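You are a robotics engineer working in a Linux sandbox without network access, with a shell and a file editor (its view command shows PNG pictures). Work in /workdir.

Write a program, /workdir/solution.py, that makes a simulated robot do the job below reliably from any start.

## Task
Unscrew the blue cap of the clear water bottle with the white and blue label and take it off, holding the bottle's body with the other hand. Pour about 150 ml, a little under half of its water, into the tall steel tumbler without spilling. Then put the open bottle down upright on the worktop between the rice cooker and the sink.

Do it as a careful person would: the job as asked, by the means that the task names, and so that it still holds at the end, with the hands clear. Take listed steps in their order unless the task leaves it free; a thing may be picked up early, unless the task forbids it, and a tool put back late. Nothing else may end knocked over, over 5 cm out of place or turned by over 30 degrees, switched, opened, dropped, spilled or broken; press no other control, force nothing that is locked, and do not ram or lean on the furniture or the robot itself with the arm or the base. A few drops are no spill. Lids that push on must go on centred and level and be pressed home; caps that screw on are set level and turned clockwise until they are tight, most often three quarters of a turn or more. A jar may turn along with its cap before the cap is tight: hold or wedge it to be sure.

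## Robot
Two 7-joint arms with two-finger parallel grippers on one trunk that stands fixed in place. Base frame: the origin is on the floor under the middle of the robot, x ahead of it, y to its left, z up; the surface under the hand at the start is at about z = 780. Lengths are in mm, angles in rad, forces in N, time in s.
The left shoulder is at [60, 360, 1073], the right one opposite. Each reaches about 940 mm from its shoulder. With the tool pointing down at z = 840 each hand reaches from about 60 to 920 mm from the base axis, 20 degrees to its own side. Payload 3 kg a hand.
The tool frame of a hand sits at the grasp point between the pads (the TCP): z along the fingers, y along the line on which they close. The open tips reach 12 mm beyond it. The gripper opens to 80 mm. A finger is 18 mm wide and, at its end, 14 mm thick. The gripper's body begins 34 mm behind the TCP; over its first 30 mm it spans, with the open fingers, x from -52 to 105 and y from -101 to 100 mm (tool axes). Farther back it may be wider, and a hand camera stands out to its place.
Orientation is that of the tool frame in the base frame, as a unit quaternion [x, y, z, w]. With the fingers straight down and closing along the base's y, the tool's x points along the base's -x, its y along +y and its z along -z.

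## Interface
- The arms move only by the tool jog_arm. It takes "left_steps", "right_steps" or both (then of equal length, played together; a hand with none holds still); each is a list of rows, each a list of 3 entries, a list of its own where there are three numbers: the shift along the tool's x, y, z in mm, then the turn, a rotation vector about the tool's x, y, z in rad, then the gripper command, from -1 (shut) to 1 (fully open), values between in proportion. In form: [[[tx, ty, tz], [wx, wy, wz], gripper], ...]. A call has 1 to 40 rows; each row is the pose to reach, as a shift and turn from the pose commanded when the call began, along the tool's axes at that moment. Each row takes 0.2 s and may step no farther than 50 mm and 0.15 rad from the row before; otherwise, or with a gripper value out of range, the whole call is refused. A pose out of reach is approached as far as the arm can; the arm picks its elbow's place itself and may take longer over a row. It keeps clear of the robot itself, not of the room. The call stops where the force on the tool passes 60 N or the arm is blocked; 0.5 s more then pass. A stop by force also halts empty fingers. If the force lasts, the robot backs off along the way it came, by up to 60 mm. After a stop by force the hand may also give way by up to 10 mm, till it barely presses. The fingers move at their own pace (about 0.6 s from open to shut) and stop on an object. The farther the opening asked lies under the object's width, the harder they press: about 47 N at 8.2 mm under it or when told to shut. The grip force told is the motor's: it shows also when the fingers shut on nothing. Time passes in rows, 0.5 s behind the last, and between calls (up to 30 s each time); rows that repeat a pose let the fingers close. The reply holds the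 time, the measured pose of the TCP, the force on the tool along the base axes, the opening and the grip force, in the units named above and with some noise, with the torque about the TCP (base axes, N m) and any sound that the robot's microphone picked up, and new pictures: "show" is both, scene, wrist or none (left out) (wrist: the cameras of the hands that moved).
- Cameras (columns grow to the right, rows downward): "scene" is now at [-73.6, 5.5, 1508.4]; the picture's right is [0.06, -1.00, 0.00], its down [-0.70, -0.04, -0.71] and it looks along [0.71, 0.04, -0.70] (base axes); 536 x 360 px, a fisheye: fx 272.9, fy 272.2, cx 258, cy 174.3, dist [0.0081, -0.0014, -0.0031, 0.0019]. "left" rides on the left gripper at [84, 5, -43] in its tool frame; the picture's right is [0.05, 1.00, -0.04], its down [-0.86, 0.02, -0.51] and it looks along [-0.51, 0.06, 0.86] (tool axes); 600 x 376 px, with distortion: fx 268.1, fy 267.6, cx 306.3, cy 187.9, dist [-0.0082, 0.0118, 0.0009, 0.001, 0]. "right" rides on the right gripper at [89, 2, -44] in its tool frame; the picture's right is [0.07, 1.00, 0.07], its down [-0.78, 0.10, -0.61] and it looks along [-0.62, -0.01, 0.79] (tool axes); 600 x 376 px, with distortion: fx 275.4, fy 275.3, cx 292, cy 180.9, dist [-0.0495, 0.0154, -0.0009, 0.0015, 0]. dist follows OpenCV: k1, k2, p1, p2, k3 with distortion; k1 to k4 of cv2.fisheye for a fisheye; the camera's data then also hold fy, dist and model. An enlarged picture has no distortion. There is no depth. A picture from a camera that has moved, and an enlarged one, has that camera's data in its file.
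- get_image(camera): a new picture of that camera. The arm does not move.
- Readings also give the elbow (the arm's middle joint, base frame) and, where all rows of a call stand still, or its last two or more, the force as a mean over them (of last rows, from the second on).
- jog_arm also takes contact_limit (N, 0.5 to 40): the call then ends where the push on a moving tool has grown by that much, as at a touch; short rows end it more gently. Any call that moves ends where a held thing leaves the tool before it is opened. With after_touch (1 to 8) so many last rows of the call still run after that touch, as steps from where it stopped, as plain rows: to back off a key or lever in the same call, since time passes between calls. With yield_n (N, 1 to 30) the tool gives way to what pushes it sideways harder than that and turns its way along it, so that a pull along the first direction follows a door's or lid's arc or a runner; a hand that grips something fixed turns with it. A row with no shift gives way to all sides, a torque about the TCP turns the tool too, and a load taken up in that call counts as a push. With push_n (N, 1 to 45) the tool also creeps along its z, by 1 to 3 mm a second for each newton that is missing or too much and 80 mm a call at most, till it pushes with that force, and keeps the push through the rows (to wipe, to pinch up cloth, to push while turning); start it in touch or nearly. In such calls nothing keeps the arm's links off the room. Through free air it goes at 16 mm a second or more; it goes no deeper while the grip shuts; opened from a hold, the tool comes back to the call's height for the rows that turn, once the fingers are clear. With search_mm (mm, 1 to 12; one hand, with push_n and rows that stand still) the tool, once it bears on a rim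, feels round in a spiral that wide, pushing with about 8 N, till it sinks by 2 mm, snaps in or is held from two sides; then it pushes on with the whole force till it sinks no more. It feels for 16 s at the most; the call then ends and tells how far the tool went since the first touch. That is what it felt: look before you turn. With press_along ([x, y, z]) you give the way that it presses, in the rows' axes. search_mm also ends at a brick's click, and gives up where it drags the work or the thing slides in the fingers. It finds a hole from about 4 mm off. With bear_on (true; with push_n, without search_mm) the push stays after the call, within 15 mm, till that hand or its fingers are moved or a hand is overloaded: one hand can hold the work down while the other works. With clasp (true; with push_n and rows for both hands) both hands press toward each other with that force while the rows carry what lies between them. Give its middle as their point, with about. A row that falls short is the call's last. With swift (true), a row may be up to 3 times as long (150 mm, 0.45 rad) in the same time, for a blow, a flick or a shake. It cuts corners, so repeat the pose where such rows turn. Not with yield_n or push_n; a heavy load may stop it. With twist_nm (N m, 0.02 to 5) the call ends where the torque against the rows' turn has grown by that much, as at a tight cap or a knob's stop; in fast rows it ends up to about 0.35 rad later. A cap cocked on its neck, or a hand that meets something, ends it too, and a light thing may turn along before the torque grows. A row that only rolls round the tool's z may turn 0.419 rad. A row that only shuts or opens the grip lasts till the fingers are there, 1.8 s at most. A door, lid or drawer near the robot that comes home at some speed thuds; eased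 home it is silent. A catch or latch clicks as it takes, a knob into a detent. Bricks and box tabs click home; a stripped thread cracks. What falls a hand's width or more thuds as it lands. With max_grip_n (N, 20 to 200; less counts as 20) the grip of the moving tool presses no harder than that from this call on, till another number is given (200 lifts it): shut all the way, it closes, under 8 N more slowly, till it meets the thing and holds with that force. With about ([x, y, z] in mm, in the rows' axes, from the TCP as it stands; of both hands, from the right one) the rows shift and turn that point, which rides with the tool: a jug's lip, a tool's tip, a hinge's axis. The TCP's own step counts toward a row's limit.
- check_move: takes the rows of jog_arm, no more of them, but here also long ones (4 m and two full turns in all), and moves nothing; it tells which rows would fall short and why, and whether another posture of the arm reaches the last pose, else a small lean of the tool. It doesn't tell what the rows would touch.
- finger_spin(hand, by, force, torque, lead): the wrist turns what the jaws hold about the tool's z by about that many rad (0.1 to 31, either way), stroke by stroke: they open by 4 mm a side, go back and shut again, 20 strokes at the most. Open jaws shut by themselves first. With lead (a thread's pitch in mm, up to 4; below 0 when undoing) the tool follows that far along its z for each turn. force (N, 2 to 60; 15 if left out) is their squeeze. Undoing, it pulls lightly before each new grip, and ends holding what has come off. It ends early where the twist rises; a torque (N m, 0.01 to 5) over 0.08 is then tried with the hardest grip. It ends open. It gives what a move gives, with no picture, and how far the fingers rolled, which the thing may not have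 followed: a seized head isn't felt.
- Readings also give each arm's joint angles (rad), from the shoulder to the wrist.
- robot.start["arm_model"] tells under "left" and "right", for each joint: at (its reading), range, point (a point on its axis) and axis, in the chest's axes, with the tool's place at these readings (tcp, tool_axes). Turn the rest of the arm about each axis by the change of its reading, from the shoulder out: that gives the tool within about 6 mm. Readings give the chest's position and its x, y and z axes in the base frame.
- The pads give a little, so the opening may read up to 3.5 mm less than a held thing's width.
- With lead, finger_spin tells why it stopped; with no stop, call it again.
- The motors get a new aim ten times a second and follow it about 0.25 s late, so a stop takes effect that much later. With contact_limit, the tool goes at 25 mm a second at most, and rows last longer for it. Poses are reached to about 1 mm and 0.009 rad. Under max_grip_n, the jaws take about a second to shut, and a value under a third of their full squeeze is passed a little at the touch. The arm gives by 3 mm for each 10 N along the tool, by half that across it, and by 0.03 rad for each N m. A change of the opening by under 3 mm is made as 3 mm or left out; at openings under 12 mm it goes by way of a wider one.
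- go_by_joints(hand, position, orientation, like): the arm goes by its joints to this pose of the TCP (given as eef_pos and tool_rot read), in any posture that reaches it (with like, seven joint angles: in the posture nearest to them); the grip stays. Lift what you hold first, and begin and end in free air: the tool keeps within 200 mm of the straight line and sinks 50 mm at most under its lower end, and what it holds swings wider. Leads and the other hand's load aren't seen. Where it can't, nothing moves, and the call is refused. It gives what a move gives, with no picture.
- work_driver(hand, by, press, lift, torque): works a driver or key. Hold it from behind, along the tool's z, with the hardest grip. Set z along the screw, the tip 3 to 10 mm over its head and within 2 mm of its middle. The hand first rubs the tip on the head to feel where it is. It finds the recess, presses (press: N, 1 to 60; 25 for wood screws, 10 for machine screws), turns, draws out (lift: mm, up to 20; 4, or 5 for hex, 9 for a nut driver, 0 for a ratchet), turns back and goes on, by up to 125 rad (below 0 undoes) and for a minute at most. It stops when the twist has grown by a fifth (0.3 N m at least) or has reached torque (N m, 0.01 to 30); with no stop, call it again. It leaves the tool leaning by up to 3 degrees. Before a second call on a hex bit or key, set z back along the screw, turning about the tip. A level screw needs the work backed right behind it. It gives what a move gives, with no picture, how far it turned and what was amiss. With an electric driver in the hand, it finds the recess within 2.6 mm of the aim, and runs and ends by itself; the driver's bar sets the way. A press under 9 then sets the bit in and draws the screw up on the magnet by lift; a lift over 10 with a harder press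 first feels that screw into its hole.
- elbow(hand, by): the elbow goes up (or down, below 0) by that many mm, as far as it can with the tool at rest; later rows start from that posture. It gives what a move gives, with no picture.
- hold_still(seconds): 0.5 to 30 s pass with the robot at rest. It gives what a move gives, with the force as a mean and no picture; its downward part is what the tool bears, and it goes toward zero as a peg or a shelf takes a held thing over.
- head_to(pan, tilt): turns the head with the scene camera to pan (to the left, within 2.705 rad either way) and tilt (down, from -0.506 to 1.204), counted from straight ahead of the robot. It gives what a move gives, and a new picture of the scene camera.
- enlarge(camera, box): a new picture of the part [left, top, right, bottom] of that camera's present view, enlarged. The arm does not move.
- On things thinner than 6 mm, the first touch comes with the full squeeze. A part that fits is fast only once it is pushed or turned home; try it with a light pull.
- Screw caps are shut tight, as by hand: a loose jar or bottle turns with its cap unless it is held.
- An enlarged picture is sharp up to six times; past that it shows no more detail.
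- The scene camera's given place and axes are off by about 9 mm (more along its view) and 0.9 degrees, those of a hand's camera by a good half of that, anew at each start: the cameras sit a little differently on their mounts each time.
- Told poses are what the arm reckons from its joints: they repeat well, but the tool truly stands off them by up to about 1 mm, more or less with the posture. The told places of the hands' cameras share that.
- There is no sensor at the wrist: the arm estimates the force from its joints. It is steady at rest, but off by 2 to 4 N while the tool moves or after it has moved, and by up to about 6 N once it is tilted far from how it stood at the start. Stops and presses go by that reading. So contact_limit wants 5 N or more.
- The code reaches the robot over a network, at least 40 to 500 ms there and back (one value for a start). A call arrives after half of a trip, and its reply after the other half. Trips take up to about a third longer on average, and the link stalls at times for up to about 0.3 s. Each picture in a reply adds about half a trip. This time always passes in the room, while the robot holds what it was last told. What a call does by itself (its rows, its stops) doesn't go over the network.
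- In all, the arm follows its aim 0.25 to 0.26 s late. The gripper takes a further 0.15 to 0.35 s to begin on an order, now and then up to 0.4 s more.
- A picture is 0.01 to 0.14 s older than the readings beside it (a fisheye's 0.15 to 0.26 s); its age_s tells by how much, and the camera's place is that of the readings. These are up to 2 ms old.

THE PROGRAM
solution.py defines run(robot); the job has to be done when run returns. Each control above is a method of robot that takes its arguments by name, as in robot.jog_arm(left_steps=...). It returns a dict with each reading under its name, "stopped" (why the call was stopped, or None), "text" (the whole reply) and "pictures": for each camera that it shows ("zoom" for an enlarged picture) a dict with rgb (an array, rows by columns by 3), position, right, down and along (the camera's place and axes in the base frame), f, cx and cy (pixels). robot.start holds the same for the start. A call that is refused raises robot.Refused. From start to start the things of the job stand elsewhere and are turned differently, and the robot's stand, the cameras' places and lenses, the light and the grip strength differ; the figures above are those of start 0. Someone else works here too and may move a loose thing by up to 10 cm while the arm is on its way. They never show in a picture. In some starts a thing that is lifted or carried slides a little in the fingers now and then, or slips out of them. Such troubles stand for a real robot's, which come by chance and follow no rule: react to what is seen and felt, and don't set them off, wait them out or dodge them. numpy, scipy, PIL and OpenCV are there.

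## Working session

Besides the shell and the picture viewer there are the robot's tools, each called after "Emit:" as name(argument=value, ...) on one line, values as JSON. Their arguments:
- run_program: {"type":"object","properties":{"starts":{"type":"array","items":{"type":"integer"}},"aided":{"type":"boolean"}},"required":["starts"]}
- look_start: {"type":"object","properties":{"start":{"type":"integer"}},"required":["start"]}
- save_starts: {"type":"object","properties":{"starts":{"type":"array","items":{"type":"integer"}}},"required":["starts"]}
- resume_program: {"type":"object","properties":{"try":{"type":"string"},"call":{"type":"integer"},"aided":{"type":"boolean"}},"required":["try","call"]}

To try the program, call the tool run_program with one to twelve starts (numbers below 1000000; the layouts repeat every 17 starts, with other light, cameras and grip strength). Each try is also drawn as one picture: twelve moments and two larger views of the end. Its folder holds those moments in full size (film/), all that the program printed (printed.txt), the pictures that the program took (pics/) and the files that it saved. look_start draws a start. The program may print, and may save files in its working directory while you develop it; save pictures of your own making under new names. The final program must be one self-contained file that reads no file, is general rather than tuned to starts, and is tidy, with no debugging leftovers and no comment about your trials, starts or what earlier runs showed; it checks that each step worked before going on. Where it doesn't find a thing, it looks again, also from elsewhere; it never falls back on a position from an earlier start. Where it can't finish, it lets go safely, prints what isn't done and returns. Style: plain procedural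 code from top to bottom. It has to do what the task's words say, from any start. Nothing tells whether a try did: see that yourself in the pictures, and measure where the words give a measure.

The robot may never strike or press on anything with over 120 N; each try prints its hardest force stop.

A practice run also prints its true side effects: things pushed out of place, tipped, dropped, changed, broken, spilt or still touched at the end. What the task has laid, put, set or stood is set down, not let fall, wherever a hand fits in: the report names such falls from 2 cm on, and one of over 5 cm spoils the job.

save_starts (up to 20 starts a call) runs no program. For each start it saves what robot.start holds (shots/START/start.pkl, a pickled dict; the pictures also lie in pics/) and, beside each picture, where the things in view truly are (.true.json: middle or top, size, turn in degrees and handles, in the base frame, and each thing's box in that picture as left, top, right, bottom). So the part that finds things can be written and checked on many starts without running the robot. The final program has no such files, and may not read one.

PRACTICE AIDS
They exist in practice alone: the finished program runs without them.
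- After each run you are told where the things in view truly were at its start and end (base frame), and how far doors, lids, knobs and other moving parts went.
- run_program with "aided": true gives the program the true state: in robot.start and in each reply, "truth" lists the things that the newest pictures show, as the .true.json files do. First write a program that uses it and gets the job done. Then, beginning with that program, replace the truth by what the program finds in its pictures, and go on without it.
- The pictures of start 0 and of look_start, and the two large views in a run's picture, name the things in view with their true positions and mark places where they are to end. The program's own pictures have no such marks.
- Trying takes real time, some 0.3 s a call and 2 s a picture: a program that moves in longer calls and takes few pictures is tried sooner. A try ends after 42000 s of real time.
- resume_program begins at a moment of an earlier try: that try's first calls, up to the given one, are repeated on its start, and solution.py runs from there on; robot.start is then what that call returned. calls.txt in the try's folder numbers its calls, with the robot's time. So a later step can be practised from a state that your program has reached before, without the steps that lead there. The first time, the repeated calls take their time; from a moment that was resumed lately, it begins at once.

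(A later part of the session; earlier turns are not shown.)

View /workdir/pics/h.png

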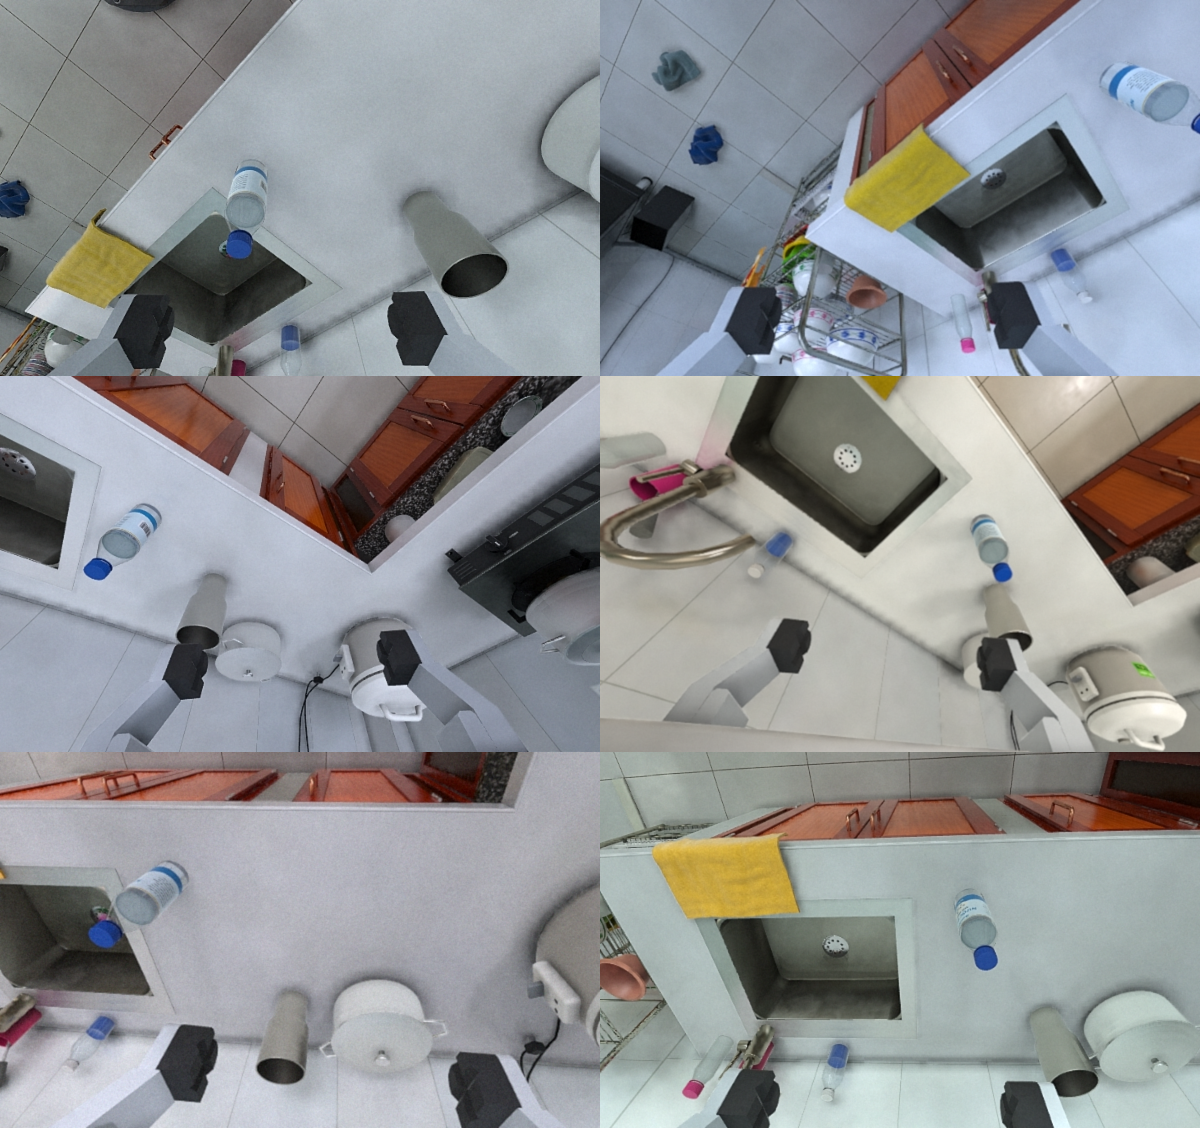

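```bash
cd /workdir; cat > solution.py <<'E'
import numpy as np, cv2, pickle
def run(robot):
    s=robot.start
    print(s.keys()); print(s['truth'])
    for cam in ['scene','left','right']:
        p=s['pictures'][cam]
        print(cam,[k for k in p])
    T={t['name']:t for t in s['truth']}
    def proj(p,X):
        d=np.array(X,float)-p['position']; x,y,z=d@p['right'],d@p['down'],d@p['along']
        if p.get('model')=='fisheye':
            r=np.hypot(x,y); th=np.arctan2(r,z); return p['cx']+p['f']*th*x/r,p['cy']+p['f']*th*y/r
        return p['cx']+p['f']*x/z,p['cy']+p['f']*y/z
    for cam in ['scene','left','right']:
        for n in ['water bottle','steel tumbler']:
            u,v=proj(s['pictures'][cam],T[n]['centre'])
            h=35 if cam=='scene' else 60
            try:
                r=robot.enlarge(camera=cam,box=[int(u-h),int(v-h),int(u+h),int(v+h)])
            except robot.Refused as e:
                print('refused',e); continue
            z=r['pictures']['zoom']
            print(cam,n,u,v,{k:(v if k!='rgb' else v.shape) for k,v in z.items()})
    print(r['text'])
    r=robot.hold_still(seconds=1); print(r['text']); print(r.keys())
    r=robot.check_move(left_steps=[[[0,0,300],[0,0,0],1],[[-600,0,300],[0,0,0],1]]); print(r)
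    r=robot.head_to(pan=0.0,tilt=0.65); print(r['text'])
E
```

```text
(no output)
```

Emit:
run_program(starts=[0], aided=true)

```text
start 0: the program ran to its end; ended at 5 s after 9 calls; force stops 0; side effects: none; picture: runs/003_start0/film.png
truly, at the start (base frame, mm): water bottle middle [740.0, -110.0, 884.0], turned -170.0 degrees; steel tumbler middle [877.0, -27.0, 875.0], turned 21.0 degrees; back worktop top [777.0, 165.0, 780.0], turned -97.0 degrees; water bottle cap middle [740.0, -110.0, 984.0], turned -170.0 degrees
truly, at the end (base frame, mm): water bottle middle [740.0, -110.0, 884.0], turned -170.0 degrees; steel tumbler middle [877.0, -27.0, 875.0], turned 21.0 degrees; back worktop top [777.0, 165.0, 780.0], turned -97.0 degrees; water bottle cap middle [740.0, -110.0, 984.0], turned -170.0 degrees
ght_tool_rot: [0.0, 1.0, 0.0, 0.001]
right_contact_force: [0.0, 0.0, -0.1]
right_mean force: [0.02, -0.01, -0.01]
right_moment: [0.0, 0.01, 0.0]
right_grip_width: 80.0
right_gripper_force: 0.0
right_joint angles: [0.075, 0.047, 0.072, 1.412, -0.003, 1.681, 0.145]
right_elbow: [156.0, -346.9, 1385.1]
chest position: [0.1, -0.1, 1073.1]
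chest axes: [[1.0, 0.0, 0.0], [0.0, 1.0, 0.0], [0.0, 0.0, 1.0]]
head pan, tilt: [0.059, 0.78]
dict_keys(['stopped', 'text', 'time', 'left_eef_pos', 'left_tool_rot', 'left_contact_force', 'left_mean force', 'left_moment', 'left_grip_width', 'left_gripper_force', 'left_joint angles', 'left_elbow', 'right_eef_pos', 'right_tool_rot', 'right_contact_force', 'right_mean force', 'right_moment', 'right_grip_width', 'right_gripper_force', 'right_joint angles', 'right_elbow', 'chest position', 'chest axes', 'head pan, tilt', 'truth', 'pictures'])
{'stopped': None, 'text': 'left hand would fall short: row 2 (row 2: the arm is stretched; short by 330.0 mm and 0.0 rad; no clear posture reaches the last pose from here)', 'left hand would fall short': 'row 2 (row 2: the arm is stretched; short by 330.0 mm and 0.0 rad; no clear posture reaches the last pose from here)', 'truth': [{'name': 'water bottle', 'centre': [740.0, -110.0, 884.0], 'size': [62.0, 62.0, 208.0], 'yaw': -170.0, 'tilt': 0, 'foot_top_z': [780.0, 988.0]}, {'name': 'steel tumbler', 'centre': [877.0, -27.0, 875.0], 'size': [102.0, 97.0, 190.0], 'yaw': 21.0, 'tilt': 0, 'foot_top_z': [780.0, 970.0]}, {'name': 'back worktop', 'top': [777.0, 165.0, 780.0], 'size': [660.0, 300.0], 'yaw': -97.0}, {'name': 'water bottle cap', 'centre': [740.0, -110.0, 984.0], 'size': [33.0, 33.0, 16.0], 'yaw': -170.0, 'tilt': 0, 'foot_top_z': [976.0, 992.0]}], 'pictures': {}}
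time: 4.7
left_eef_pos: [590.4, 283.6, 1233.7]
left_tool_rot: [0.0, 1.0, 0.0, 0.0]
left_contact_force: [0.1, 0.1, -0.1]
left_moment: [-0.03, 0.02, -0.04]
left_grip_width: 80.0
left_gripper_force: 0.1
left_joint angles: [0.068, -0.079, 0.072, 1.742, 0.005, 1.477, 0.138]
left_elbow: [117.1, 350.2, 1393.9]
right_eef_pos: [612.3, -280.4, 1302.5]
right_tool_rot: [0.0, 1.0, 0.0, 0.001]
right_contact_force: [0.0, 0.0, 0.0]
right_moment: [0.0, 0.01, -0.01]
right_grip_width: 80.0
right_gripper_force: 0.2
right_joint angles: [0.075, 0.047, 0.072, 1.412, -0.003, 1.681, 0.145]
right_elbow: [156.0, -346.9, 1385.1]
chest position: [0.1, -0.1, 1073.1]
chest axes: [[1.0, 0.0, 0.0], [0.0, 1.0, 0.0], [0.0, 0.0, 1.0]]
head pan, tilt: [0.0, 0.649]
```

```bash
cd /workdir; ls -R runs/003_start0; cat runs/003_start0/printed.txt | head -30; cat runs/003_start0/calls.txt
```

```text
runs/003_start0:
calls.txt
film
film.png
pics
printed.txt
solution.py

runs/003_start0/film:
00_0s.png
01_0s.png
02_0s.png
03_5s.png
04_5s.png
05_5s.png
06_5s.png
07_5s.png
08_5s.png
09_5s.png
10_5s.png
11_5s.png

runs/003_start0/pics:
000_left.json
000_left.png
000_right.json
000_right.png
000_scene.json
000_scene.png
001_zoom.json
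001_zoom.png
002_zoom.json
002_zoom.png
003_zoom.json
003_zoom.png
004_zoom.json
004_zoom.png
005_zoom.json
005_zoom.png
008_scene.json
008_scene.png
dict_keys(['stopped', 'text', 'time', 'left_eef_pos', 'left_tool_rot', 'left_contact_force', 'left_moment', 'left_grip_width', 'left_gripper_force', 'left_joint angles', 'left_elbow', 'right_eef_pos', 'right_tool_rot', 'right_contact_force', 'right_moment', 'right_grip_width', 'right_gripper_force', 'right_joint angles', 'right_elbow', 'chest position', 'chest axes', 'head pan, tilt', 'truth', 'pictures', 'arm_model'])
[{'name': 'water bottle', 'centre': [740.0, -110.0, 884.0], 'size': [62.0, 62.0, 208.0], 'yaw': -170.0, 'tilt': 0, 'foot_top_z': [780.0, 988.0]}, {'name': 'steel tumbler', 'centre': [877.0, -27.0, 875.0], 'size': [102.0, 97.0, 190.0], 'yaw': 21.0, 'tilt': 0, 'foot_top_z': [780.0, 970.0]}, {'name': 'back worktop', 'top': [777.0, 165.0, 780.0], 'size': [660.0, 300.0], 'yaw': -97.0}, {'name': 'water bottle cap', 'centre': [740.0, -110.0, 984.0], 'size': [33.0, 33.0, 16.0], 'yaw': -170.0, 'tilt': 0, 'foot_top_z': [976.0, 992.0]}]
scene ['position', 'right', 'down', 'along', 'f', 'cx', 'cy', 'fy', 'dist', 'model', 'age_s', 'rgb']
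left ['position', 'right', 'down', 'along', 'f', 'cx', 'cy', 'fy', 'dist', 'model', 'age_s', 'rgb']
right ['position', 'right', 'down', 'along', 'f', 'cx', 'cy', 'fy', 'dist', 'model', 'age_s', 'rgb']
scene water bottle 301.6630451291454 141.58470077459654 {'position': array([ -73.6,    5.5, 1508.4]), 'right': array([ 0.0599, -0.9982,  0.    ]), 'down': array([-0.7024, -0.0421, -0.7106]), 'along': array([ 0.7093,  0.0425, -0.7036]), 'f': 1981.2, 'cx': -58.2, 'cy': 522.5, 'age_s': 0.182, 'rgb': (536, 536, 3)}
scene steel tumbler 279.4975003202706 122.29278997637564 {'position': array([ -73.6,    5.5, 1508.4]), 'right': array([ 0.0599, -0.9982,  0.    ]), 'down': array([-0.7024, -0.0421, -0.7106]), 'along': array([ 0.7093,  0.0425, -0.7036]), 'f': 1963.2, 'cx': 108.5, 'cy': 660.6, 'age_s': 0.172, 'rgb': (536, 536, 3)}
refused -16 is not a number from 0 to 600
left steel tumbler 124.98263579874171 242.303253837664 {'position': array([ 506.6,  289.4, 1275.8]), 'right': array([-0.0484,  0.9982,  0.0368]), 'down': array([0.8576, 0.0226, 0.5138]), 'along': array([ 0.5121,  0.0564, -0.8571]), 'f': 838.0, 'cx': 870.8, 'cy': 19.0, 'age_s': 0.047, 'rgb': (377, 600, 3)}
right water bottle 395.35765213491027 125.22780014571045 {'position': array([ 523.2, -279.2, 1347.9]), 'right': array([-0.0702,  0.995 , -0.0714]), 'down': array([0.7805, 0.0994, 0.6173]), 'along': array([ 0.6212, -0.0124, -0.7836]), 'f': 847.0, 'cx': -21.6, 'cy': 363.3, 'age_s': 0.043, 'rgb': (377, 600, 3)}
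right steel tumbler 413.8314980542806 185.27817401431844 {'position': array([ 523.2, -279.2, 1347.9]), 'right': array([-0.0703,  0.995 , -0.0713]), 'down': array([0.7805, 0.0994, 0.6172]), 'along': array([ 0.6212, -0.0123, -0.7836]), 'f': 847.7, 'cx': -77.9, 'cy': 174.7, 'age_s': 0.042, 'rgb': (377, 600, 3)}
3.08 times; it has an f, cx and cy of its own
time: 3.2
left_eef_pos: [590.4, 283.6, 1233.7]
left_tool_rot: [0.0, 1.0, 0.0, 0.0]
left_contact_force: [-0.1, 0.0, 0.0]
left_mean force: [-0.04, 0.01, -0.08]
left_moment: [-0.02, 0.0, -0.05]
left_grip_width: 80.0
left_gripper_force: 0.1
left_joint angles: [0.068, -0.079, 0.072, 1.742, 0.005, 1.477, 0.138]
left_elbow: [117.1, 350.2, 1393.9]
right_eef_pos: [612.3, -280.4, 1302.5]
right_tool_rot: [0.0, 1.0, 0.0, 0.001]
right_contact_force: [0.0, 0.0, -0.1]
right_mean force: [0.02, -0.01, -0.01]
right_moment: [0.0, 0.01, 0.0]
right_grip_width: 80.0
right_gripper_force: 0.0
right_joint angles: [0.075, 0.047, 0.072, 1.412, -0.003, 1.681, 0.145]
1 0.1 s enlarge
2 0.4 s enlarge
3 0.9 s enlarge
4 1.1 s enlarge
5 1.4 s enlarge
6 3.2 s hold_still
7 3.4 s check_move
8 4.7 s head_to
```

View /workdir/runs/003_start0/pics/001_zoom.png

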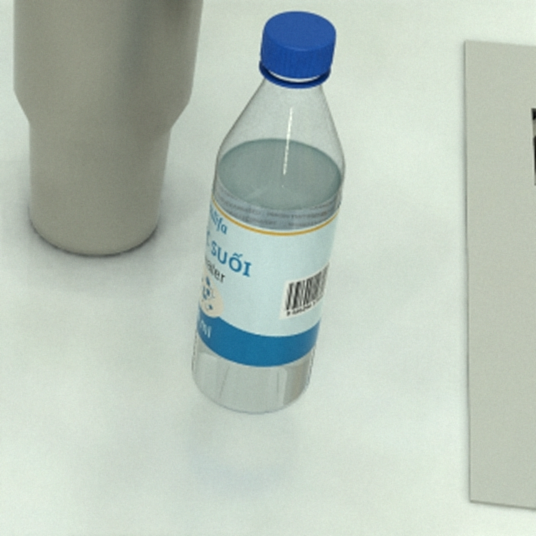

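View /workdir/runs/003_start0/pics/004_zoom.png

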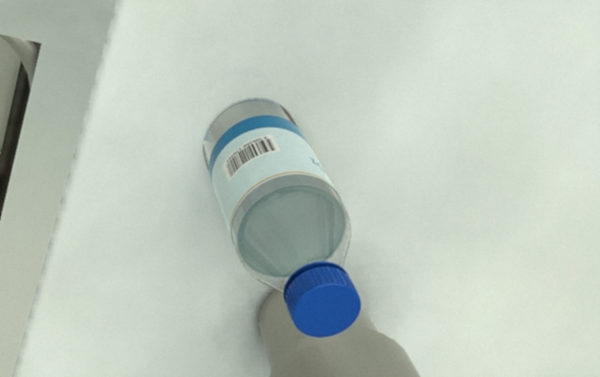

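View /workdir/runs/003_start0/pics/003_zoom.png

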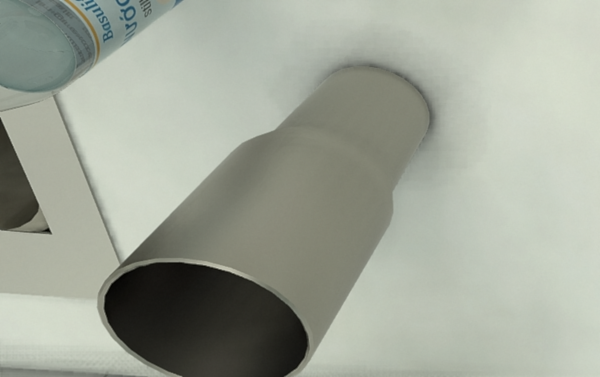

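View /workdir/runs/003_start0/film.png

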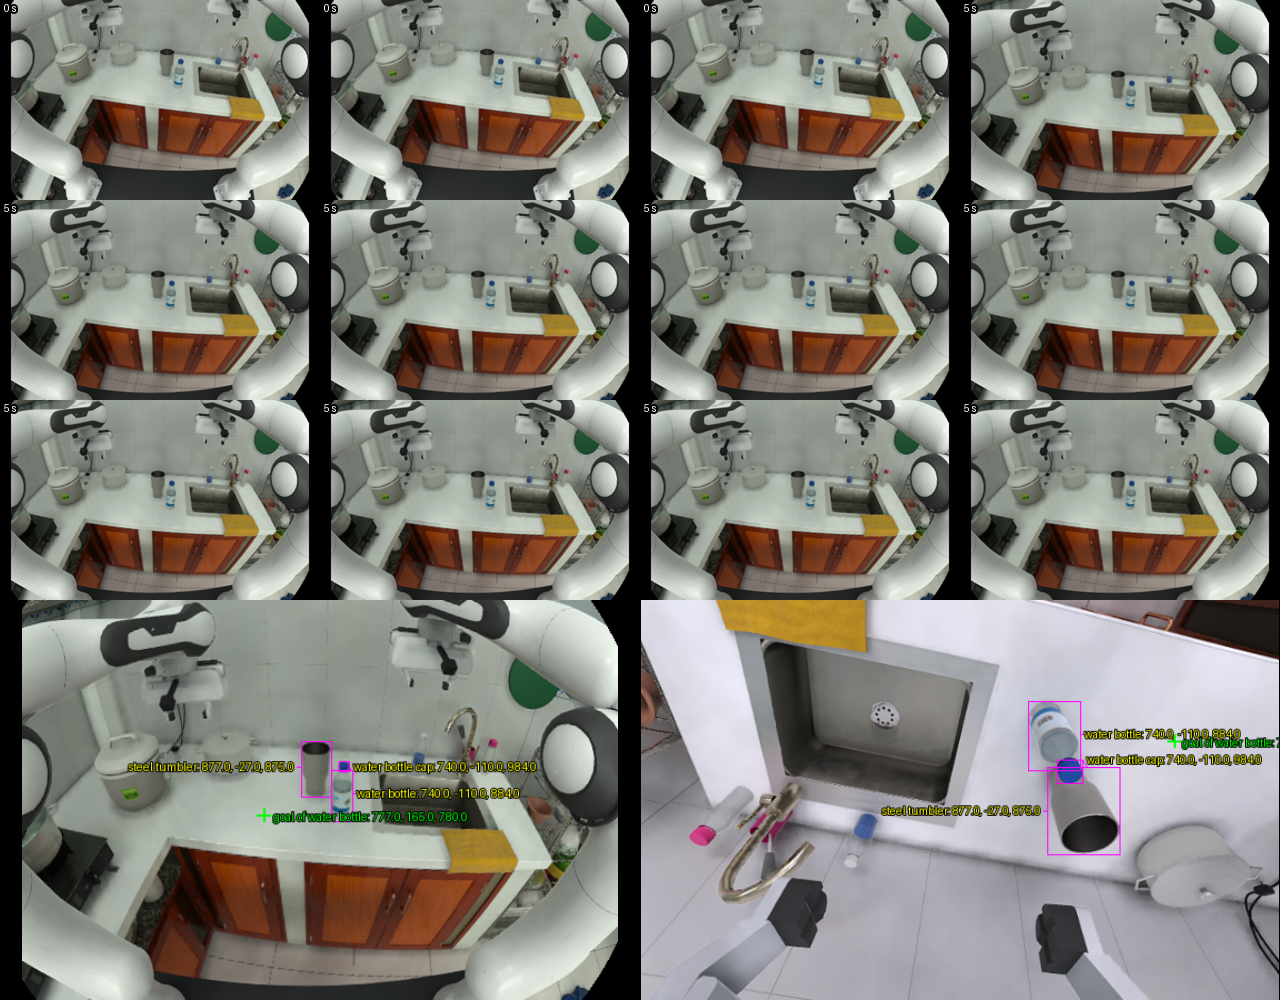

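```bash
mkdir -p /workdir/dev; cd /workdir; cat > dev/common.py <<'E'
import pickle, json, numpy as np, cv2
def load(i):
    s=pickle.load(open(f'/workdir/shots/{i}/start.pkl','rb'))
    t={}
    for c in ['scene','left','right']:
        for th in json.load(open(f'/workdir/shots/{i}/pics/000_{c}.true.json'))['things']: t[th['name']]=th
    return s,t
def loadpic(path):
    p=json.load(open(path+'.json'))
    for k in ['position','right','down','along','dist']:
        if k in p: p[k]=np.array(p[k],float)
    p['rgb']=cv2.imread(path+'.png')[:,:,::-1].copy()
    return p
def project(p,X):
    d=np.asarray(X,float)-p['position']; x,y,z=d@p['right'],d@p['down'],d@p['along']
    k=p.get('dist'); fy=p.get('fy',p['f'])
    if p.get('model')=='fisheye':
        r=np.hypot(x,y)+1e-9; th=np.arctan2(r,z); t2=th*th
        s=th*(1+t2*(k[0]+t2*(k[1]+t2*(k[2]+t2*k[3]))))/r
        a,b=x*s,y*s
    else:
        z=np.maximum(z,1e-3); a,b=x/z,y/z
        if k is not None:
            r2=np.minimum(a*a+b*b,4); g=1+r2*(k[0]+r2*(k[1]+r2*k[4]))
            a,b=a*g+2*k[2]*a*b+k[3]*(r2+2*a*a), b*g+k[2]*(r2+2*b*b)+2*k[3]*a*b
    return np.stack([p['cx']+p['f']*a,p['cy']+fy*b],-1)
def wframe(t):
    w=t['back worktop']; a=np.radians(w['yaw']+90)
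    return np.array(w['top'],float),np.array([[np.cos(a),-np.sin(a),0],[np.sin(a),np.cos(a),0],[0,0,1]])
E
cat > dev/ortho.py <<'E'
import sys; sys.path.insert(0,'/workdir/dev')
from common import *
ims=[]
for i,c in [(0,'left'),(0,'right'),(11,'left'),(11,'right'),(7,'scene'),(2,'left')]:
    s,t=load(i); o,R=wframe(t)
    xs=np.arange(500,-600,-2.5); ys=np.arange(900,-1100,-2.5)
    X,Y=np.meshgrid(xs,ys,indexing='ij')
    P=o+np.stack([X,Y,0*X],-1)@R.T
    uv=project(s['pictures'][c],P).astype(np.float32)
    im=cv2.remap(s['pictures'][c]['rgb'],uv[...,0],uv[...,1],cv2.INTER_LINEAR)[:,:,::-1].copy()
    for x in range(-600,501,100):
        r=int((500-x)/2.5); cv2.line(im,(0,r),(800,r),(0,255,0) if x==0 else (255,200,0),1); cv2.putText(im,str(x),(0,r),0,.35,(0,0,255))
    for y in range(-1100,901,100):
        r=int((900-y)/2.5); cv2.line(im,(r,0),(r,440),(0,255,0) if y==0 else (255,200,0),1); cv2.putText(im,str(y),(r,435),0,.35,(0,0,255))
    ims.append(im)
cv2.imwrite('/workdir/pics/ortho.png',np.vstack([np.hstack(ims[k:k+2]) for k in (0,2,4)]))
E
python3 dev/ortho.py
```

```text
(no output)
```

View /workdir/pics/ortho.png

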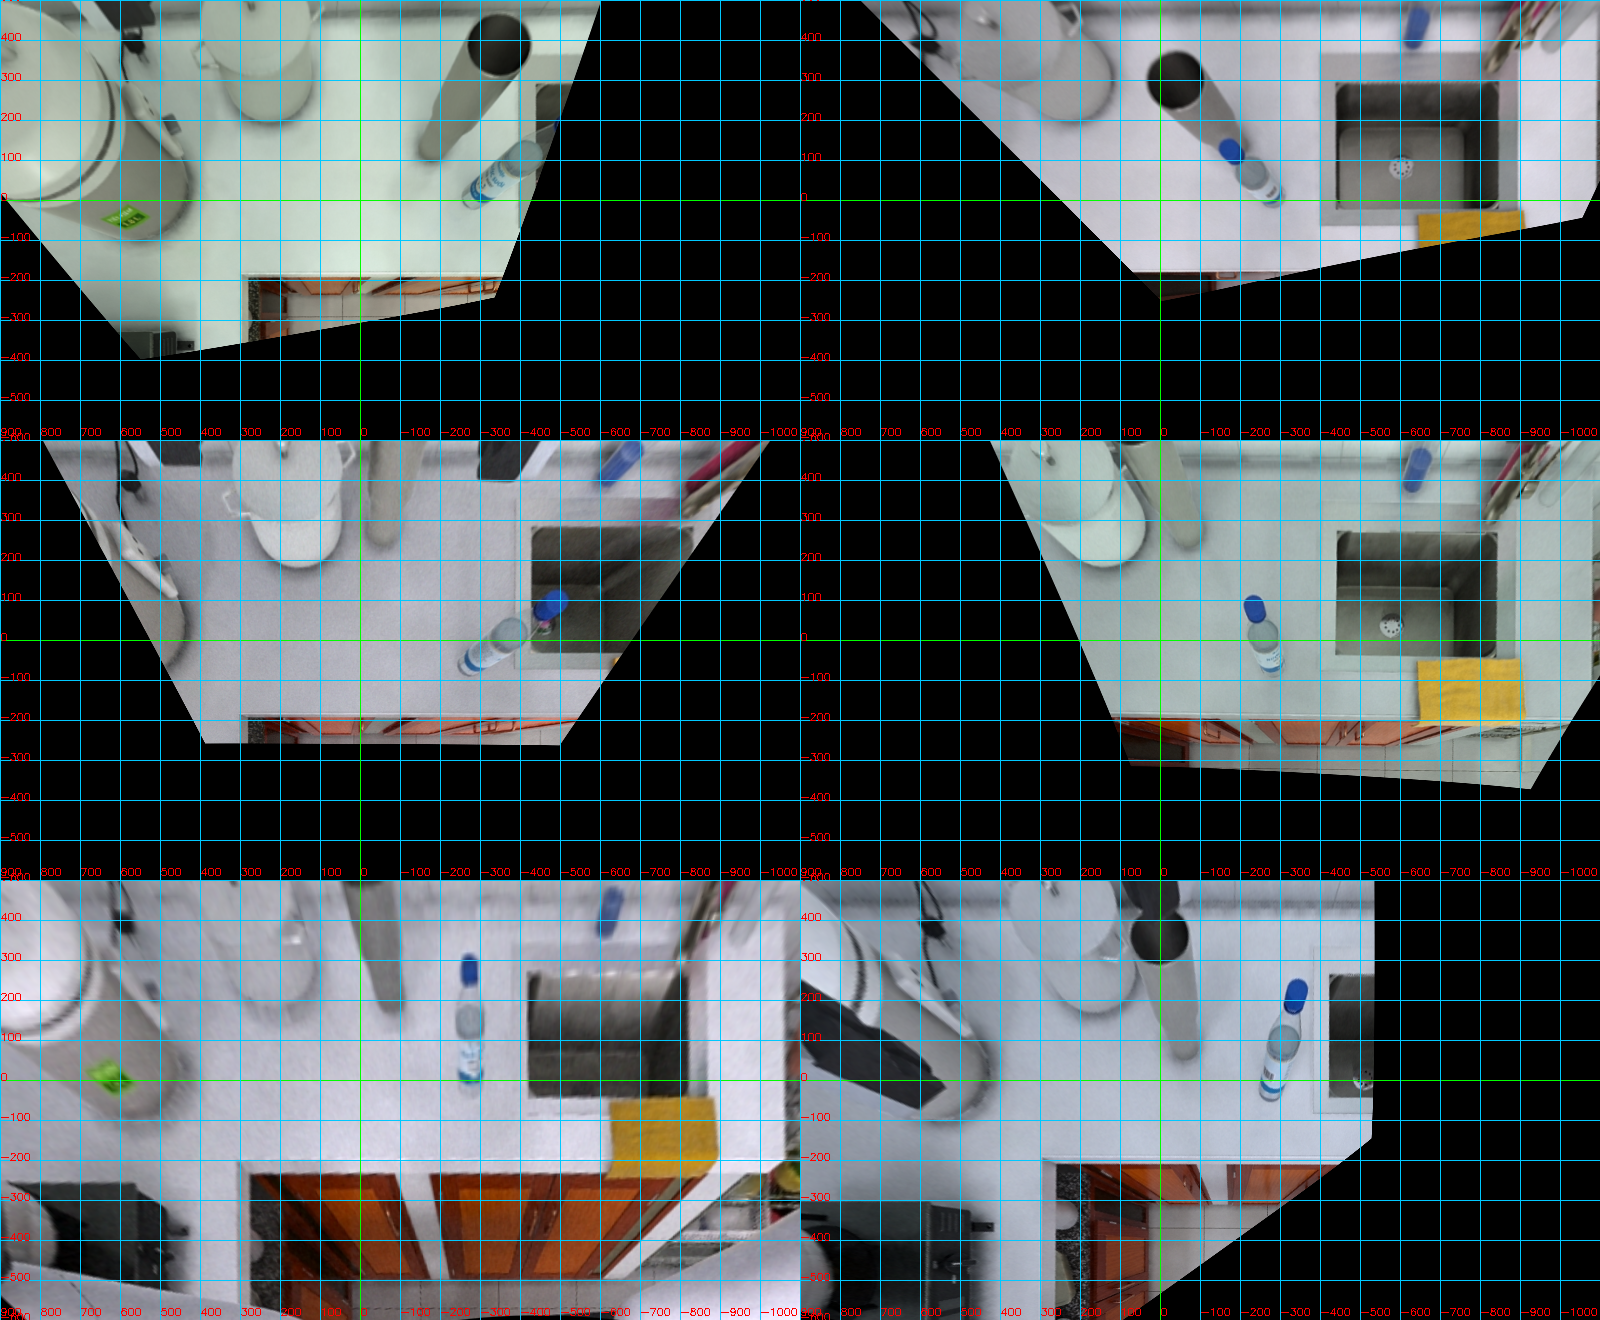

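```bash
cd /workdir; cat > dev/kin.py <<'E'
import numpy as np
from scipy.spatial.transform import Rotation as Rot
def make_arm(start,hand):
    m=start['arm_model'][hand]
    c=np.array(start['chest position']); A=np.array(start['chest axes']).T
    ax=np.array(m['axis'])@A.T; ax/=np.linalg.norm(ax,axis=1)[:,None]
    return dict(at=np.array(m['at']),lo=np.array(m['range'])[:,0],hi=np.array(m['range'])[:,1],
        point=np.array(m['point'])@A.T+c,axis=ax,tcp=A@m['tcp']+c,R=Rot.from_matrix(A@np.array(m['tool_axes']).T).as_matrix())
def skew(a): return np.array([[0,-a[2],a[1]],[a[2],0,-a[0]],[-a[1],a[0],0]])
def fk(arm,q):
    """q (n,7) -> tcp (n,3), R (n,3,3), points (n,7,3), axes (n,7,3)"""
    q=np.atleast_2d(q); n=len(q)
    R=np.tile(np.eye(3),(n,1,1)); t=np.zeros((n,3)); P=np.empty((n,7,3)); A=np.empty((n,7,3))
    for j in range(7):
        P[:,j]=R@arm['point'][j]+t; A[:,j]=R@arm['axis'][j]
        K=skew(arm['axis'][j]); d=(q[:,j]-arm['at'][j])[:,None,None]
        R=R@(np.eye(3)+np.sin(d)*K+(1-np.cos(d))*(K@K))
        t=P[:,j]-R@arm['point'][j]
    return R@arm['tcp']+t,R@arm['R'],P,A
def ik(arm,q,p,R,iters=40,pull=0.02):
    q=np.array(q,float); mid=(arm['lo']+arm['hi'])/2; half=(arm['hi']-arm['lo'])/2
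    for k in range(iters):
        x,M,P,A=fk(arm,q)
        e=np.hstack([(p-x)/300,Rot.from_matrix(R@M.transpose(0,2,1)).as_rotvec()])
        J=np.concatenate([np.cross(A,x[:,None]-P)/300,A],2).transpose(0,2,1)
        Ji=J.transpose(0,2,1)@np.linalg.inv(J@J.transpose(0,2,1)+2e-3*np.eye(6))
        g=-((q-mid)/half)**5*(pull*20 if k<iters-4 else 0)
        dq=(Ji@e[...,None])[...,0]+g-(Ji@(J@g[...,None]))[...,0]
        dq*=np.minimum(1,0.4/(np.abs(dq).max(1,keepdims=True)+1e-9))
        q=np.clip(q+dq,arm['lo'],arm['hi'])
    x,M,P,A=fk(arm,q)
    err=np.linalg.norm(p-x,axis=1)+300*Rot.from_matrix(R@M.transpose(0,2,1)).magnitude()
    return q,err
def side(psi):
    z=np.array([np.cos(psi),np.sin(psi),0]); x=np.array([0,0,1.]); return np.stack([x,np.cross(z,x),z],1)
def margin(arm,q): return np.minimum(q-arm['lo'],arm['hi']-q).min(1)
E
cat > dev/reach1.py <<'E'
import sys; sys.path.insert(0,'/workdir/dev')
from common import *; from kin import *
np.set_printoptions(precision=2,suppress=True,linewidth=200)
s,t=load(0)
rng=np.random.default_rng(0)
for hand in ['left','right']:
    arm=make_arm(s,hand)
    x,M,P,A=fk(arm,np.zeros(7)); print(hand,'zero',x,M[0],P[0],A[0],sep='\n')
arm=make_arm(s,'left')
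for b in [(700,-50,860),(530,468,860)]:
  print(b, np.degrees(np.arctan2(b[1]-360,b[0]-60)))
  for psi in range(-120,61,15):
    q0=rng.uniform(arm['lo'],arm['hi'],(200,7)); q0[:,0]*=0.4; q0[:,1]=np.abs(q0[:,1])*0.7
    q,err=ik(arm,q0,np.array(b,float),side(np.radians(psi)),80)
    ok=err<1
    if not ok.any(): print(psi,'none'); continue
    q=q[ok]; x,M,P,A=fk(arm,q); m=margin(arm,q)
    for sg in (1,-1):
        sel=np.where((q[:,4]*sg>0)&(P[:,3,2]>950)&(P[:,4,2]>840))[0]
        if len(sel):
            k=sel[m[sel].argmax()]
            print(psi,sg,'m %.2f'%m[k],q[k],'elbow',P[k,3].round(),'wrist',P[k,4].round())
E
python3 dev/reach1.py
```

```text
left
zero
[[ -27.71  359.96 1980.05]]
[[ 1. -0.  0.]
 [ 0.  1.  0.]
 [-0. -0.  1.]]
[[  60.1   359.9  1073.1 ]
 [  60.1   359.9  1073.1 ]
 [  60.08  359.93 1389.07]
 [ 142.64  359.89 1389.12]
 [  60.24  359.9  1773.11]
 [  60.24  359.9  1773.11]
 [ -27.76  359.91 1880.05]]
[[ 0.  0. -1.]
 [-0.  1.  0.]
 [-0. -0. -1.]
 [ 0.  1. -0.]
 [-0. -0. -1.]
 [-0.  1. -0.]
 [-0. -0. -1.]]
right
zero
[[ -27.91 -360.11 1980.1 ]]
[[ 1. -0. -0.]
 [ 0.  1.  0.]
 [ 0. -0.  1.]]
[[  60.1  -360.1  1073.1 ]
 [  60.1  -360.1  1073.1 ]
 [  60.1  -360.13 1389.05]
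 [ 142.57 -360.12 1389.14]
 [  60.13 -360.09 1773.12]
 [  60.13 -360.09 1773.12]
 [ -27.9  -360.09 1880.1 ]]
[[ 0.  0.  1.]
 [ 0.  1.  0.]
 [ 0.  0.  1.]
 [-0.  1. -0.]
 [ 0.  0.  1.]
 [-0.  1. -0.]
 [-0.  0.  1.]]
(700, -50, 860) -32.64464013491648
-120 none
-105 1 m 0.56 [0.24 1.17 0.09 1.15 1.52 1.5  0.82] elbow [ 372.  275. 1121.] wrist [691. 167. 920.]
-90 1 m 0.70 [0.17 1.03 0.23 1.44 1.67 1.24 0.65] elbow [ 365.  290. 1168.] wrist [647. 157. 930.]
-75 1 m 0.73 [-0.02  1.    0.51  1.59  1.84  0.95  0.41] elbow [ 365.  325. 1184.] wrist [613. 141. 941.]
-60 1 m 0.66 [-0.19  1.07  0.77  1.66  2.13  0.74  0.03] elbow [ 371.  361. 1172.] wrist [594. 128. 948.]
-45 1 m 0.36 [-0.32  1.22  0.96  1.7   2.5   0.71 -0.47] elbow [ 378.  395. 1137.] wrist [582. 125. 938.]
-30 1 m 0.15 [ 2.67 -1.56 -1.94  1.74  2.72  0.82 -1.05] elbow [ 376.  437. 1047.] wrist [559. 120. 903.]
-30 -1 m 0.18 [-1.59 -1.39  2.05  1.73 -2.68  0.78  0.83] elbow [ 139.   44. 1093.] wrist [488.  -3. 920.]
-15 1 m 0.04 [ 2.69 -1.67 -1.9   1.79  2.82  1.14 -1.24] elbow [ 375.  426. 1015.] wrist [522.  84. 888.]
-15 -1 m 0.49 [ 1.43  1.18 -0.92  1.68 -2.37  0.68  0.3 ] elbow [ 168.   61. 1148.] wrist [493. -22. 944.]
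0 -1 m 0.70 [ 1.26  1.03 -0.67  1.65 -2.02  0.81 -0.19] elbow [ 201.   86. 1181.] wrist [493. -34. 946.]
15 -1 m 0.76 [ 1.02  0.97 -0.32  1.55 -1.83  1.09 -0.51] elbow [ 241.  113. 1186.] wrist [489. -62. 937.]
30 -1 m 0.66 [ 0.94  1.06 -0.17  1.35 -1.62  1.33 -0.71] elbow [ 258.  113. 1155.] wrist [ 492. -104.  927.]
45 -1 m 0.48 [ 0.9   1.25 -0.09  1.01 -1.45  1.58 -0.89] elbow [ 269.  109. 1094.] wrist [ 505. -148.  916.]
60 none
(530, 468, 860) 12.941185865987855
-120 1 m 0.74 [-0.54  0.99  0.04  1.44  0.64  2.15  0.43] elbow [ 327.  517. 1178.] wrist [602. 666. 940.]
-105 1 m 0.84 [-0.59  0.88  0.02  1.66  0.82  2.    0.44] elbow [ 307.  524. 1210.] wrist [548. 677. 940.]
-90 1 m 0.95 [-0.65  0.78  0.02  1.86  0.99  1.84  0.42] elbow [ 286.  528. 1239.] wrist [494. 675. 940.]
-75 1 m 0.99 [-0.32  0.73 -0.36  2.04  1.34  1.91  0.32] elbow [ 306.  472. 1256.] wrist [450. 661. 944.]
-60 1 m 0.80 [-0.26  0.66 -0.42  2.23  1.57  1.83  0.29] elbow [ 296.  457. 1277.] wrist [405. 635. 944.]
-45 1 m 0.64 [-0.94  0.55  0.28  2.39  1.62  1.41  0.2 ] elbow [ 215.  536. 1301.] wrist [371. 602. 946.]
-30 1 m 0.54 [ 1.3  -1.11 -2.03  2.49  1.57  0.64 -0.05] elbow [  51.  668. 1181.] wrist [353. 575. 948.]
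-30 -1 m 0.07 [ 1.05  1.66 -0.98  2.63 -2.71  2.18  1.33] elbow [ 275.  125. 1000.] wrist [308. 498. 881.]
-15 1 m 0.49 [ 1.29 -1.12 -2.05  2.55  2.01  0.72 -0.45] elbow [  47.  670. 1176.] wrist [340. 559. 939.]
-15 -1 m 0.20 [-1.93 -1.53  2.19  2.7  -2.66  1.81  1.27] elbow [ 235.   86. 1039.] wrist [308. 440. 886.]
0 1 m 0.42 [ 1.3  -1.16 -2.1   2.62  2.33  0.92 -0.76] elbow [  47.  674. 1162.] wrist [323. 529. 924.]
0 -1 m 0.26 [-1.82 -1.37  2.17  2.71 -2.6   1.44  1.14] elbow [ 204.   67. 1089.] wrist [323. 388. 896.]
15 1 m 0.34 [ 1.31 -1.29 -2.14  2.68  2.52  1.19 -1.03] elbow [  45.  683. 1118.] wrist [311. 487. 906.]
15 -1 m 0.37 [-1.76 -1.23  2.13  2.67 -2.49  1.12  0.95] elbow [ 189.   67. 1137.] wrist [349. 345. 911.]
30 1 m 0.26 [ 1.37 -1.45 -2.19  2.71  2.6   1.52 -1.21] elbow [  62.  686. 1065.] wrist [310. 436. 891.]
30 -1 m 0.44 [-1.74 -1.15  2.08  2.6  -2.26  0.85  0.69] elbow [ 183.   72. 1165.] wrist [379. 316. 928.]
45 1 m 0.15 [-1.63  1.58  0.95  2.69  2.65  1.91 -1.3 ] elbow [ 108.  679. 1022.] wrist [324. 382. 883.]
45 -1 m 0.51 [-1.72 -1.15  2.03  2.53 -1.9   0.65  0.36] elbow [ 180.   71. 1168.] wrist [406. 300. 942.]
60 1 m 0.01 [-1.47  1.72  0.99  2.6   2.68  2.25 -1.37] elbow [158. 657. 981.] wrist [352. 332. 877.]
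60 -1 m 0.56 [ 1.23  0.88 -0.98  2.48 -1.58  0.87 -0.05] elbow [ 216.  125. 1238.] wrist [423. 291. 948.]
```

```bash
cd /workdir; cat > dev/reach2.py <<'E'
import sys; sys.path.insert(0,'/workdir/dev')
from common import *; from kin import *
np.set_printoptions(precision=2,suppress=True,linewidth=200)
rng=np.random.default_rng(0)
def pour_pose(u,rim,psi,phi,th,L=128):
    d=np.array([np.cos(phi),np.sin(phi),0]); ax=np.cross([0,0,1],d)
    T=Rot.from_rotvec(ax*th).as_matrix(); R=T@side(psi)
    deg=np.degrees(th)
    back=np.interp(deg,[0,30,60,75,90],[125,70,15,10,10]); h=np.interp(deg,[0,30,60,75,90],[70,70,55,35,28])
    lip=np.array([u[0],u[1],rim+h])-d*back
    mouth=lip-T@d*13
    return mouth-R[:,0]*L,R
for i,hand in [(0,'left'),(0,'right'),(16,'left'),(9,'left'),(2,'right'),(1,'left'),(10,'left')]:
    s,t=load(i); arm=make_arm(s,hand); u=np.array(t['steel tumbler']['centre']); rim=u[2]+95
    sh=arm['point'][0]; a0=np.arctan2(*(u-sh)[1::-1]); sg=1 if hand=='left' else -1
    print('start',i,hand,'dist %.0f'%np.linalg.norm((u-sh)[:2]),'rows: heading rel. to shoulder dir (inward +); cols: pour dir rel. to heading (inward +)')
    ds=[-135,-90,-60,-45,-30,0,30,45,60,90,135]
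    print('     ',' '.join('%5d'%d for d in ds))
    for dp in [-60,-45,-30,-15,0,15,30,45,60,75,90]:
        line=[]
        for dd in ds:
            psi=a0-sg*np.radians(dp); phi=psi-sg*np.radians(dd)
            q0=np.tile([0,1.,0.3,1.5,1.8,0.9,0.4],(2,1)); q0[1,[2,4,6]]*=-1
            q0[:,0]=-sg*a0
            p,R=pour_pose(u,rim,psi,phi,0); q,err=ik(arm,q0,p,R,40); worst=margin(arm,q); bad=err>2; low=np.full(2,1e9)
            for th in range(10,91,10):
                p,R=pour_pose(u,rim,psi,phi,np.radians(th)); qn,err=ik(arm,q,p,R,10)
                bad|=(err>2)|(np.abs(qn-q).max(1)>0.6); q=qn; worst=np.minimum(worst,margin(arm,q))
            worst[bad]=-1; k=worst.argmax()
            line.append('    .' if worst[k]<0 else '%4.2f%s'%(worst[k],'ab'[k]))
        print('%5d'%dp,' '.join(line))
E
time python3 dev/reach2.py
```

```text
start 0 left dist 904 rows: heading rel. to shoulder dir (inward +); cols: pour dir rel. to heading (inward +)
       -135   -90   -60   -45   -30     0    30    45    60    90   135
  -60     .     .     .     .     .     .     .     . 0.72b 0.73b 0.25b
  -45     .     .     .     . 0.36b     .     . 0.81b 0.79b 0.68b     .
  -30     .     . 0.27b 0.52b 0.63b 0.60b 0.75b 0.69b 0.67b 0.52b     .
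  -15     .     . 0.49b 0.54b     .     .     .     .     . 0.07b     .
    0     . 0.25b     .     .     .     .     .     .     . 0.25a     .
   15     . 0.07a     .     .     .     .     . 0.50a 0.48a     .     .
   30     . 0.43a     .     .     .     . 0.40a 0.51a 0.27a     .     .
   45     .     .     .     .     .     . 0.36a     .     .     .     .
   60 0.23a     .     .     .     .     .     .     .     .     .     .
   75 0.25a     .     .     .     .     .     .     .     .     .     .
   90     .     .     .     .     .     .     .     .     .     .     .
start 0 right dist 882 rows: heading rel. to shoulder dir (inward +); cols: pour dir rel. to heading (inward +)
       -135   -90   -60   -45   -30     0    30    45    60    90   135
  -60     .     .     .     .     .     .     .     . 0.81b 0.78b 0.30b
  -45     .     .     .     . 0.50b 0.50b 0.59b 0.85b 0.83b 0.72b 0.15b
  -30     .     . 0.45b 0.59b 0.68b 0.79b 0.75b 0.69b 0.65b 0.55b     .
  -15     . 0.22b 0.46b 0.46b     .     .     .     . 0.02b 0.03b     .
    0     . 0.15b     .     .     .     .     .     .     . 0.24a     .
   15     . 0.03a     .     .     .     .     . 0.45a 0.45a 0.22a     .
   30     . 0.48a     .     .     .     . 0.45a 0.58a 0.45a     .     .
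   45 0.14a 0.02a     .     .     . 0.01a 0.50a     .     .     .     .
   60 0.27a     .     .     .     .     .     .     .     .     .     .
   75 0.37a     .     .     .     .     .     .     .     .     .     .
   90     .     .     .     .     .     .     .     .     .     .     .
start 16 left dist 939 rows: heading rel. to shoulder dir (inward +); cols: pour dir rel. to heading (inward +)
       -135   -90   -60   -45   -30     0    30    45    60    90   135
  -60     .     .     .     .     .     .     .     .     . 0.61b     .
  -45     .     .     .     .     .     .     .     . 0.70b 0.60b     .
  -30     .     .     . 0.29b 0.51b     .     . 0.63b 0.59b 0.46b     .
  -15     .     . 0.37b 0.47b     .     .     .     .     . 0.22b     .
    0     .     .     .     .     .     .     .     .     .     .     .
   15     . 0.22a     .     .     .     .     . 0.39a 0.37a     .     .
   30     . 0.34a     .     .     .     . 0.28a 0.29a     .     .     .
   45     .     .     .     .     .     .     .     .     .     .     .
   60     .     .     .     .     .     .     .     .     .     .     .
   75     .     .     .     .     .     .     .     .     .     .     .
   90     .     .     .     .     .     .     .     .     .     .     .
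start 9 left dist 936 rows: heading rel. to shoulder dir (inward +); cols: pour dir rel. to heading (inward +)
       -135   -90   -60   -45   -30     0    30    45    60    90   135
  -60     .     .     .     .     .     .     .     .     . 0.63b     .
  -45     .     .     .     .     .     .     .     . 0.72b 0.61b     .
  -30     .     .     . 0.34b 0.53b     .     . 0.63b 0.61b 0.47b     .
  -15     .     . 0.39b 0.49b     .     .     .     .     . 0.24b     .
    0     .     .     .     .     .     .     .     .     .     .     .
   15     . 0.24a     .     .     .     .     . 0.40a 0.39a     .     .
   30     . 0.37a     .     .     .     . 0.30a 0.34a     .     .     .
   45     .     .     .     .     .     .     .     .     .     .     .
   60     .     .     .     .     .     .     .     .     .     .     .
   75     .     .     .     .     .     .     .     .     .     .     .
   90     .     .     .     .     .     .     .     .     .     .     .
start 2 right dist 891 rows: heading rel. to shoulder dir (inward +); cols: pour dir rel. to heading (inward +)
       -135   -90   -60   -45   -30     0    30    45    60    90   135
  -60     .     .     .     .     .     .     .     . 0.80b 0.77b 0.29b
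  -45     .     .     .     . 0.47b     .     . 0.83b 0.83b 0.71b 0.14b
  -30     .     . 0.42b 0.57b 0.67b 0.78b 0.76b 0.69b 0.66b 0.55b     .
  -15     .     . 0.48b 0.50b     .     .     .     . 0.02b 0.03b     .
    0     . 0.18b     .     .     .     .     .     .     . 0.28a     .
   15     . 0.03a     .     .     .     .     . 0.50a 0.48a     .     .
   30     . 0.46a     .     .     .     . 0.43a 0.57a 0.42a     .     .
   45 0.13a     .     .     .     .     . 0.47a     .     .     .     .
   60 0.26a     .     .     .     .     .     .     .     .     .     .
   75 0.36a     .     .     .     .     .     .     .     .     .     .
   90     .     .     .     .     .     .     .     .     .     .     .
start 1 left dist 716 rows: heading rel. to shoulder dir (inward +); cols: pour dir rel. to heading (inward +)
       -135   -90   -60   -45   -30     0    30    45    60    90   135
  -60     . 0.39b 0.58b 0.67b 0.77b 0.94b 0.97b 0.89b 0.84b 0.82b 0.46b
  -45     . 0.64b 0.78b 0.64b 0.85b 0.92b 0.76b 0.72b 0.72b 0.80b 0.35b
  -30     . 0.72b 0.57b 0.48b 0.66b 0.75b 0.62b 0.54b 0.47b 0.35b 0.26b
  -15     . 0.56b 0.19b 0.08b     .     .     .     .     .     . 0.15b
    0 0.18b 0.06b     .     .     .     .     .     .     . 0.09a 0.17a
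   15 0.15a     .     .     .     .     .     . 0.08a 0.20a 0.57a     .
   30 0.26a 0.34a     .     .     .     . 0.51a 0.51a 0.57a 0.75a     .
   45 0.35a 0.43a     .     .     . 0.13a 0.73a 0.67a 0.80a 0.65a     .
   60 0.45a     .     .     . 0.04a 0.42a 0.77a 0.68a 0.58a 0.39a     .
   75 0.59a     .     . 0.08a 0.29a 0.70a 0.42a     .     .     .     .
   90 0.52a     . 0.02a 0.22a 0.45a     .     .     .     .     .     .
start 10 left dist 747 rows: heading rel. to shoulder dir (inward +); cols: pour dir rel. to heading (inward +)
       -135   -90   -60   -45   -30     0    30    45    60    90   135
  -60     .     . 0.42b 0.56b 0.68b 0.88b 1.03b 0.99b 0.94b 0.92b 0.44b
  -45     . 0.54b 0.71b 0.69b 0.89b 1.03b 0.86b 0.82b 0.82b 0.83b 0.33b
  -30     . 0.66b 0.66b 0.53b 0.69b 0.77b 0.63b 0.55b 0.49b 0.38b 0.23b
  -15     . 0.59b 0.27b 0.02b     .     .     .     .     .     . 0.13b
    0 0.20b 0.06b     .     .     .     .     .     .     . 0.10a 0.21a
   15 0.13a     .     .     .     .     .     . 0.02a 0.25a 0.65a     .
   30 0.23a 0.36a     .     .     .     . 0.52a 0.54a 0.65a 0.65a     .
   45 0.32a 0.45a     .     .     . 0.17a 0.72a 0.69a 0.71a 0.53a     .
   60 0.41a     .     .     . 0.02a 0.42a 0.68a 0.57a 0.43a     .     .
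   75 0.51a     .     . 0.01a 0.23a 0.61a     .     .     .     .     .
   90 0.50a     .     .     .     .     .     .     .     .     .     .
real	0m30.211s
user	0m29.749s
sys	0m0.086s
```

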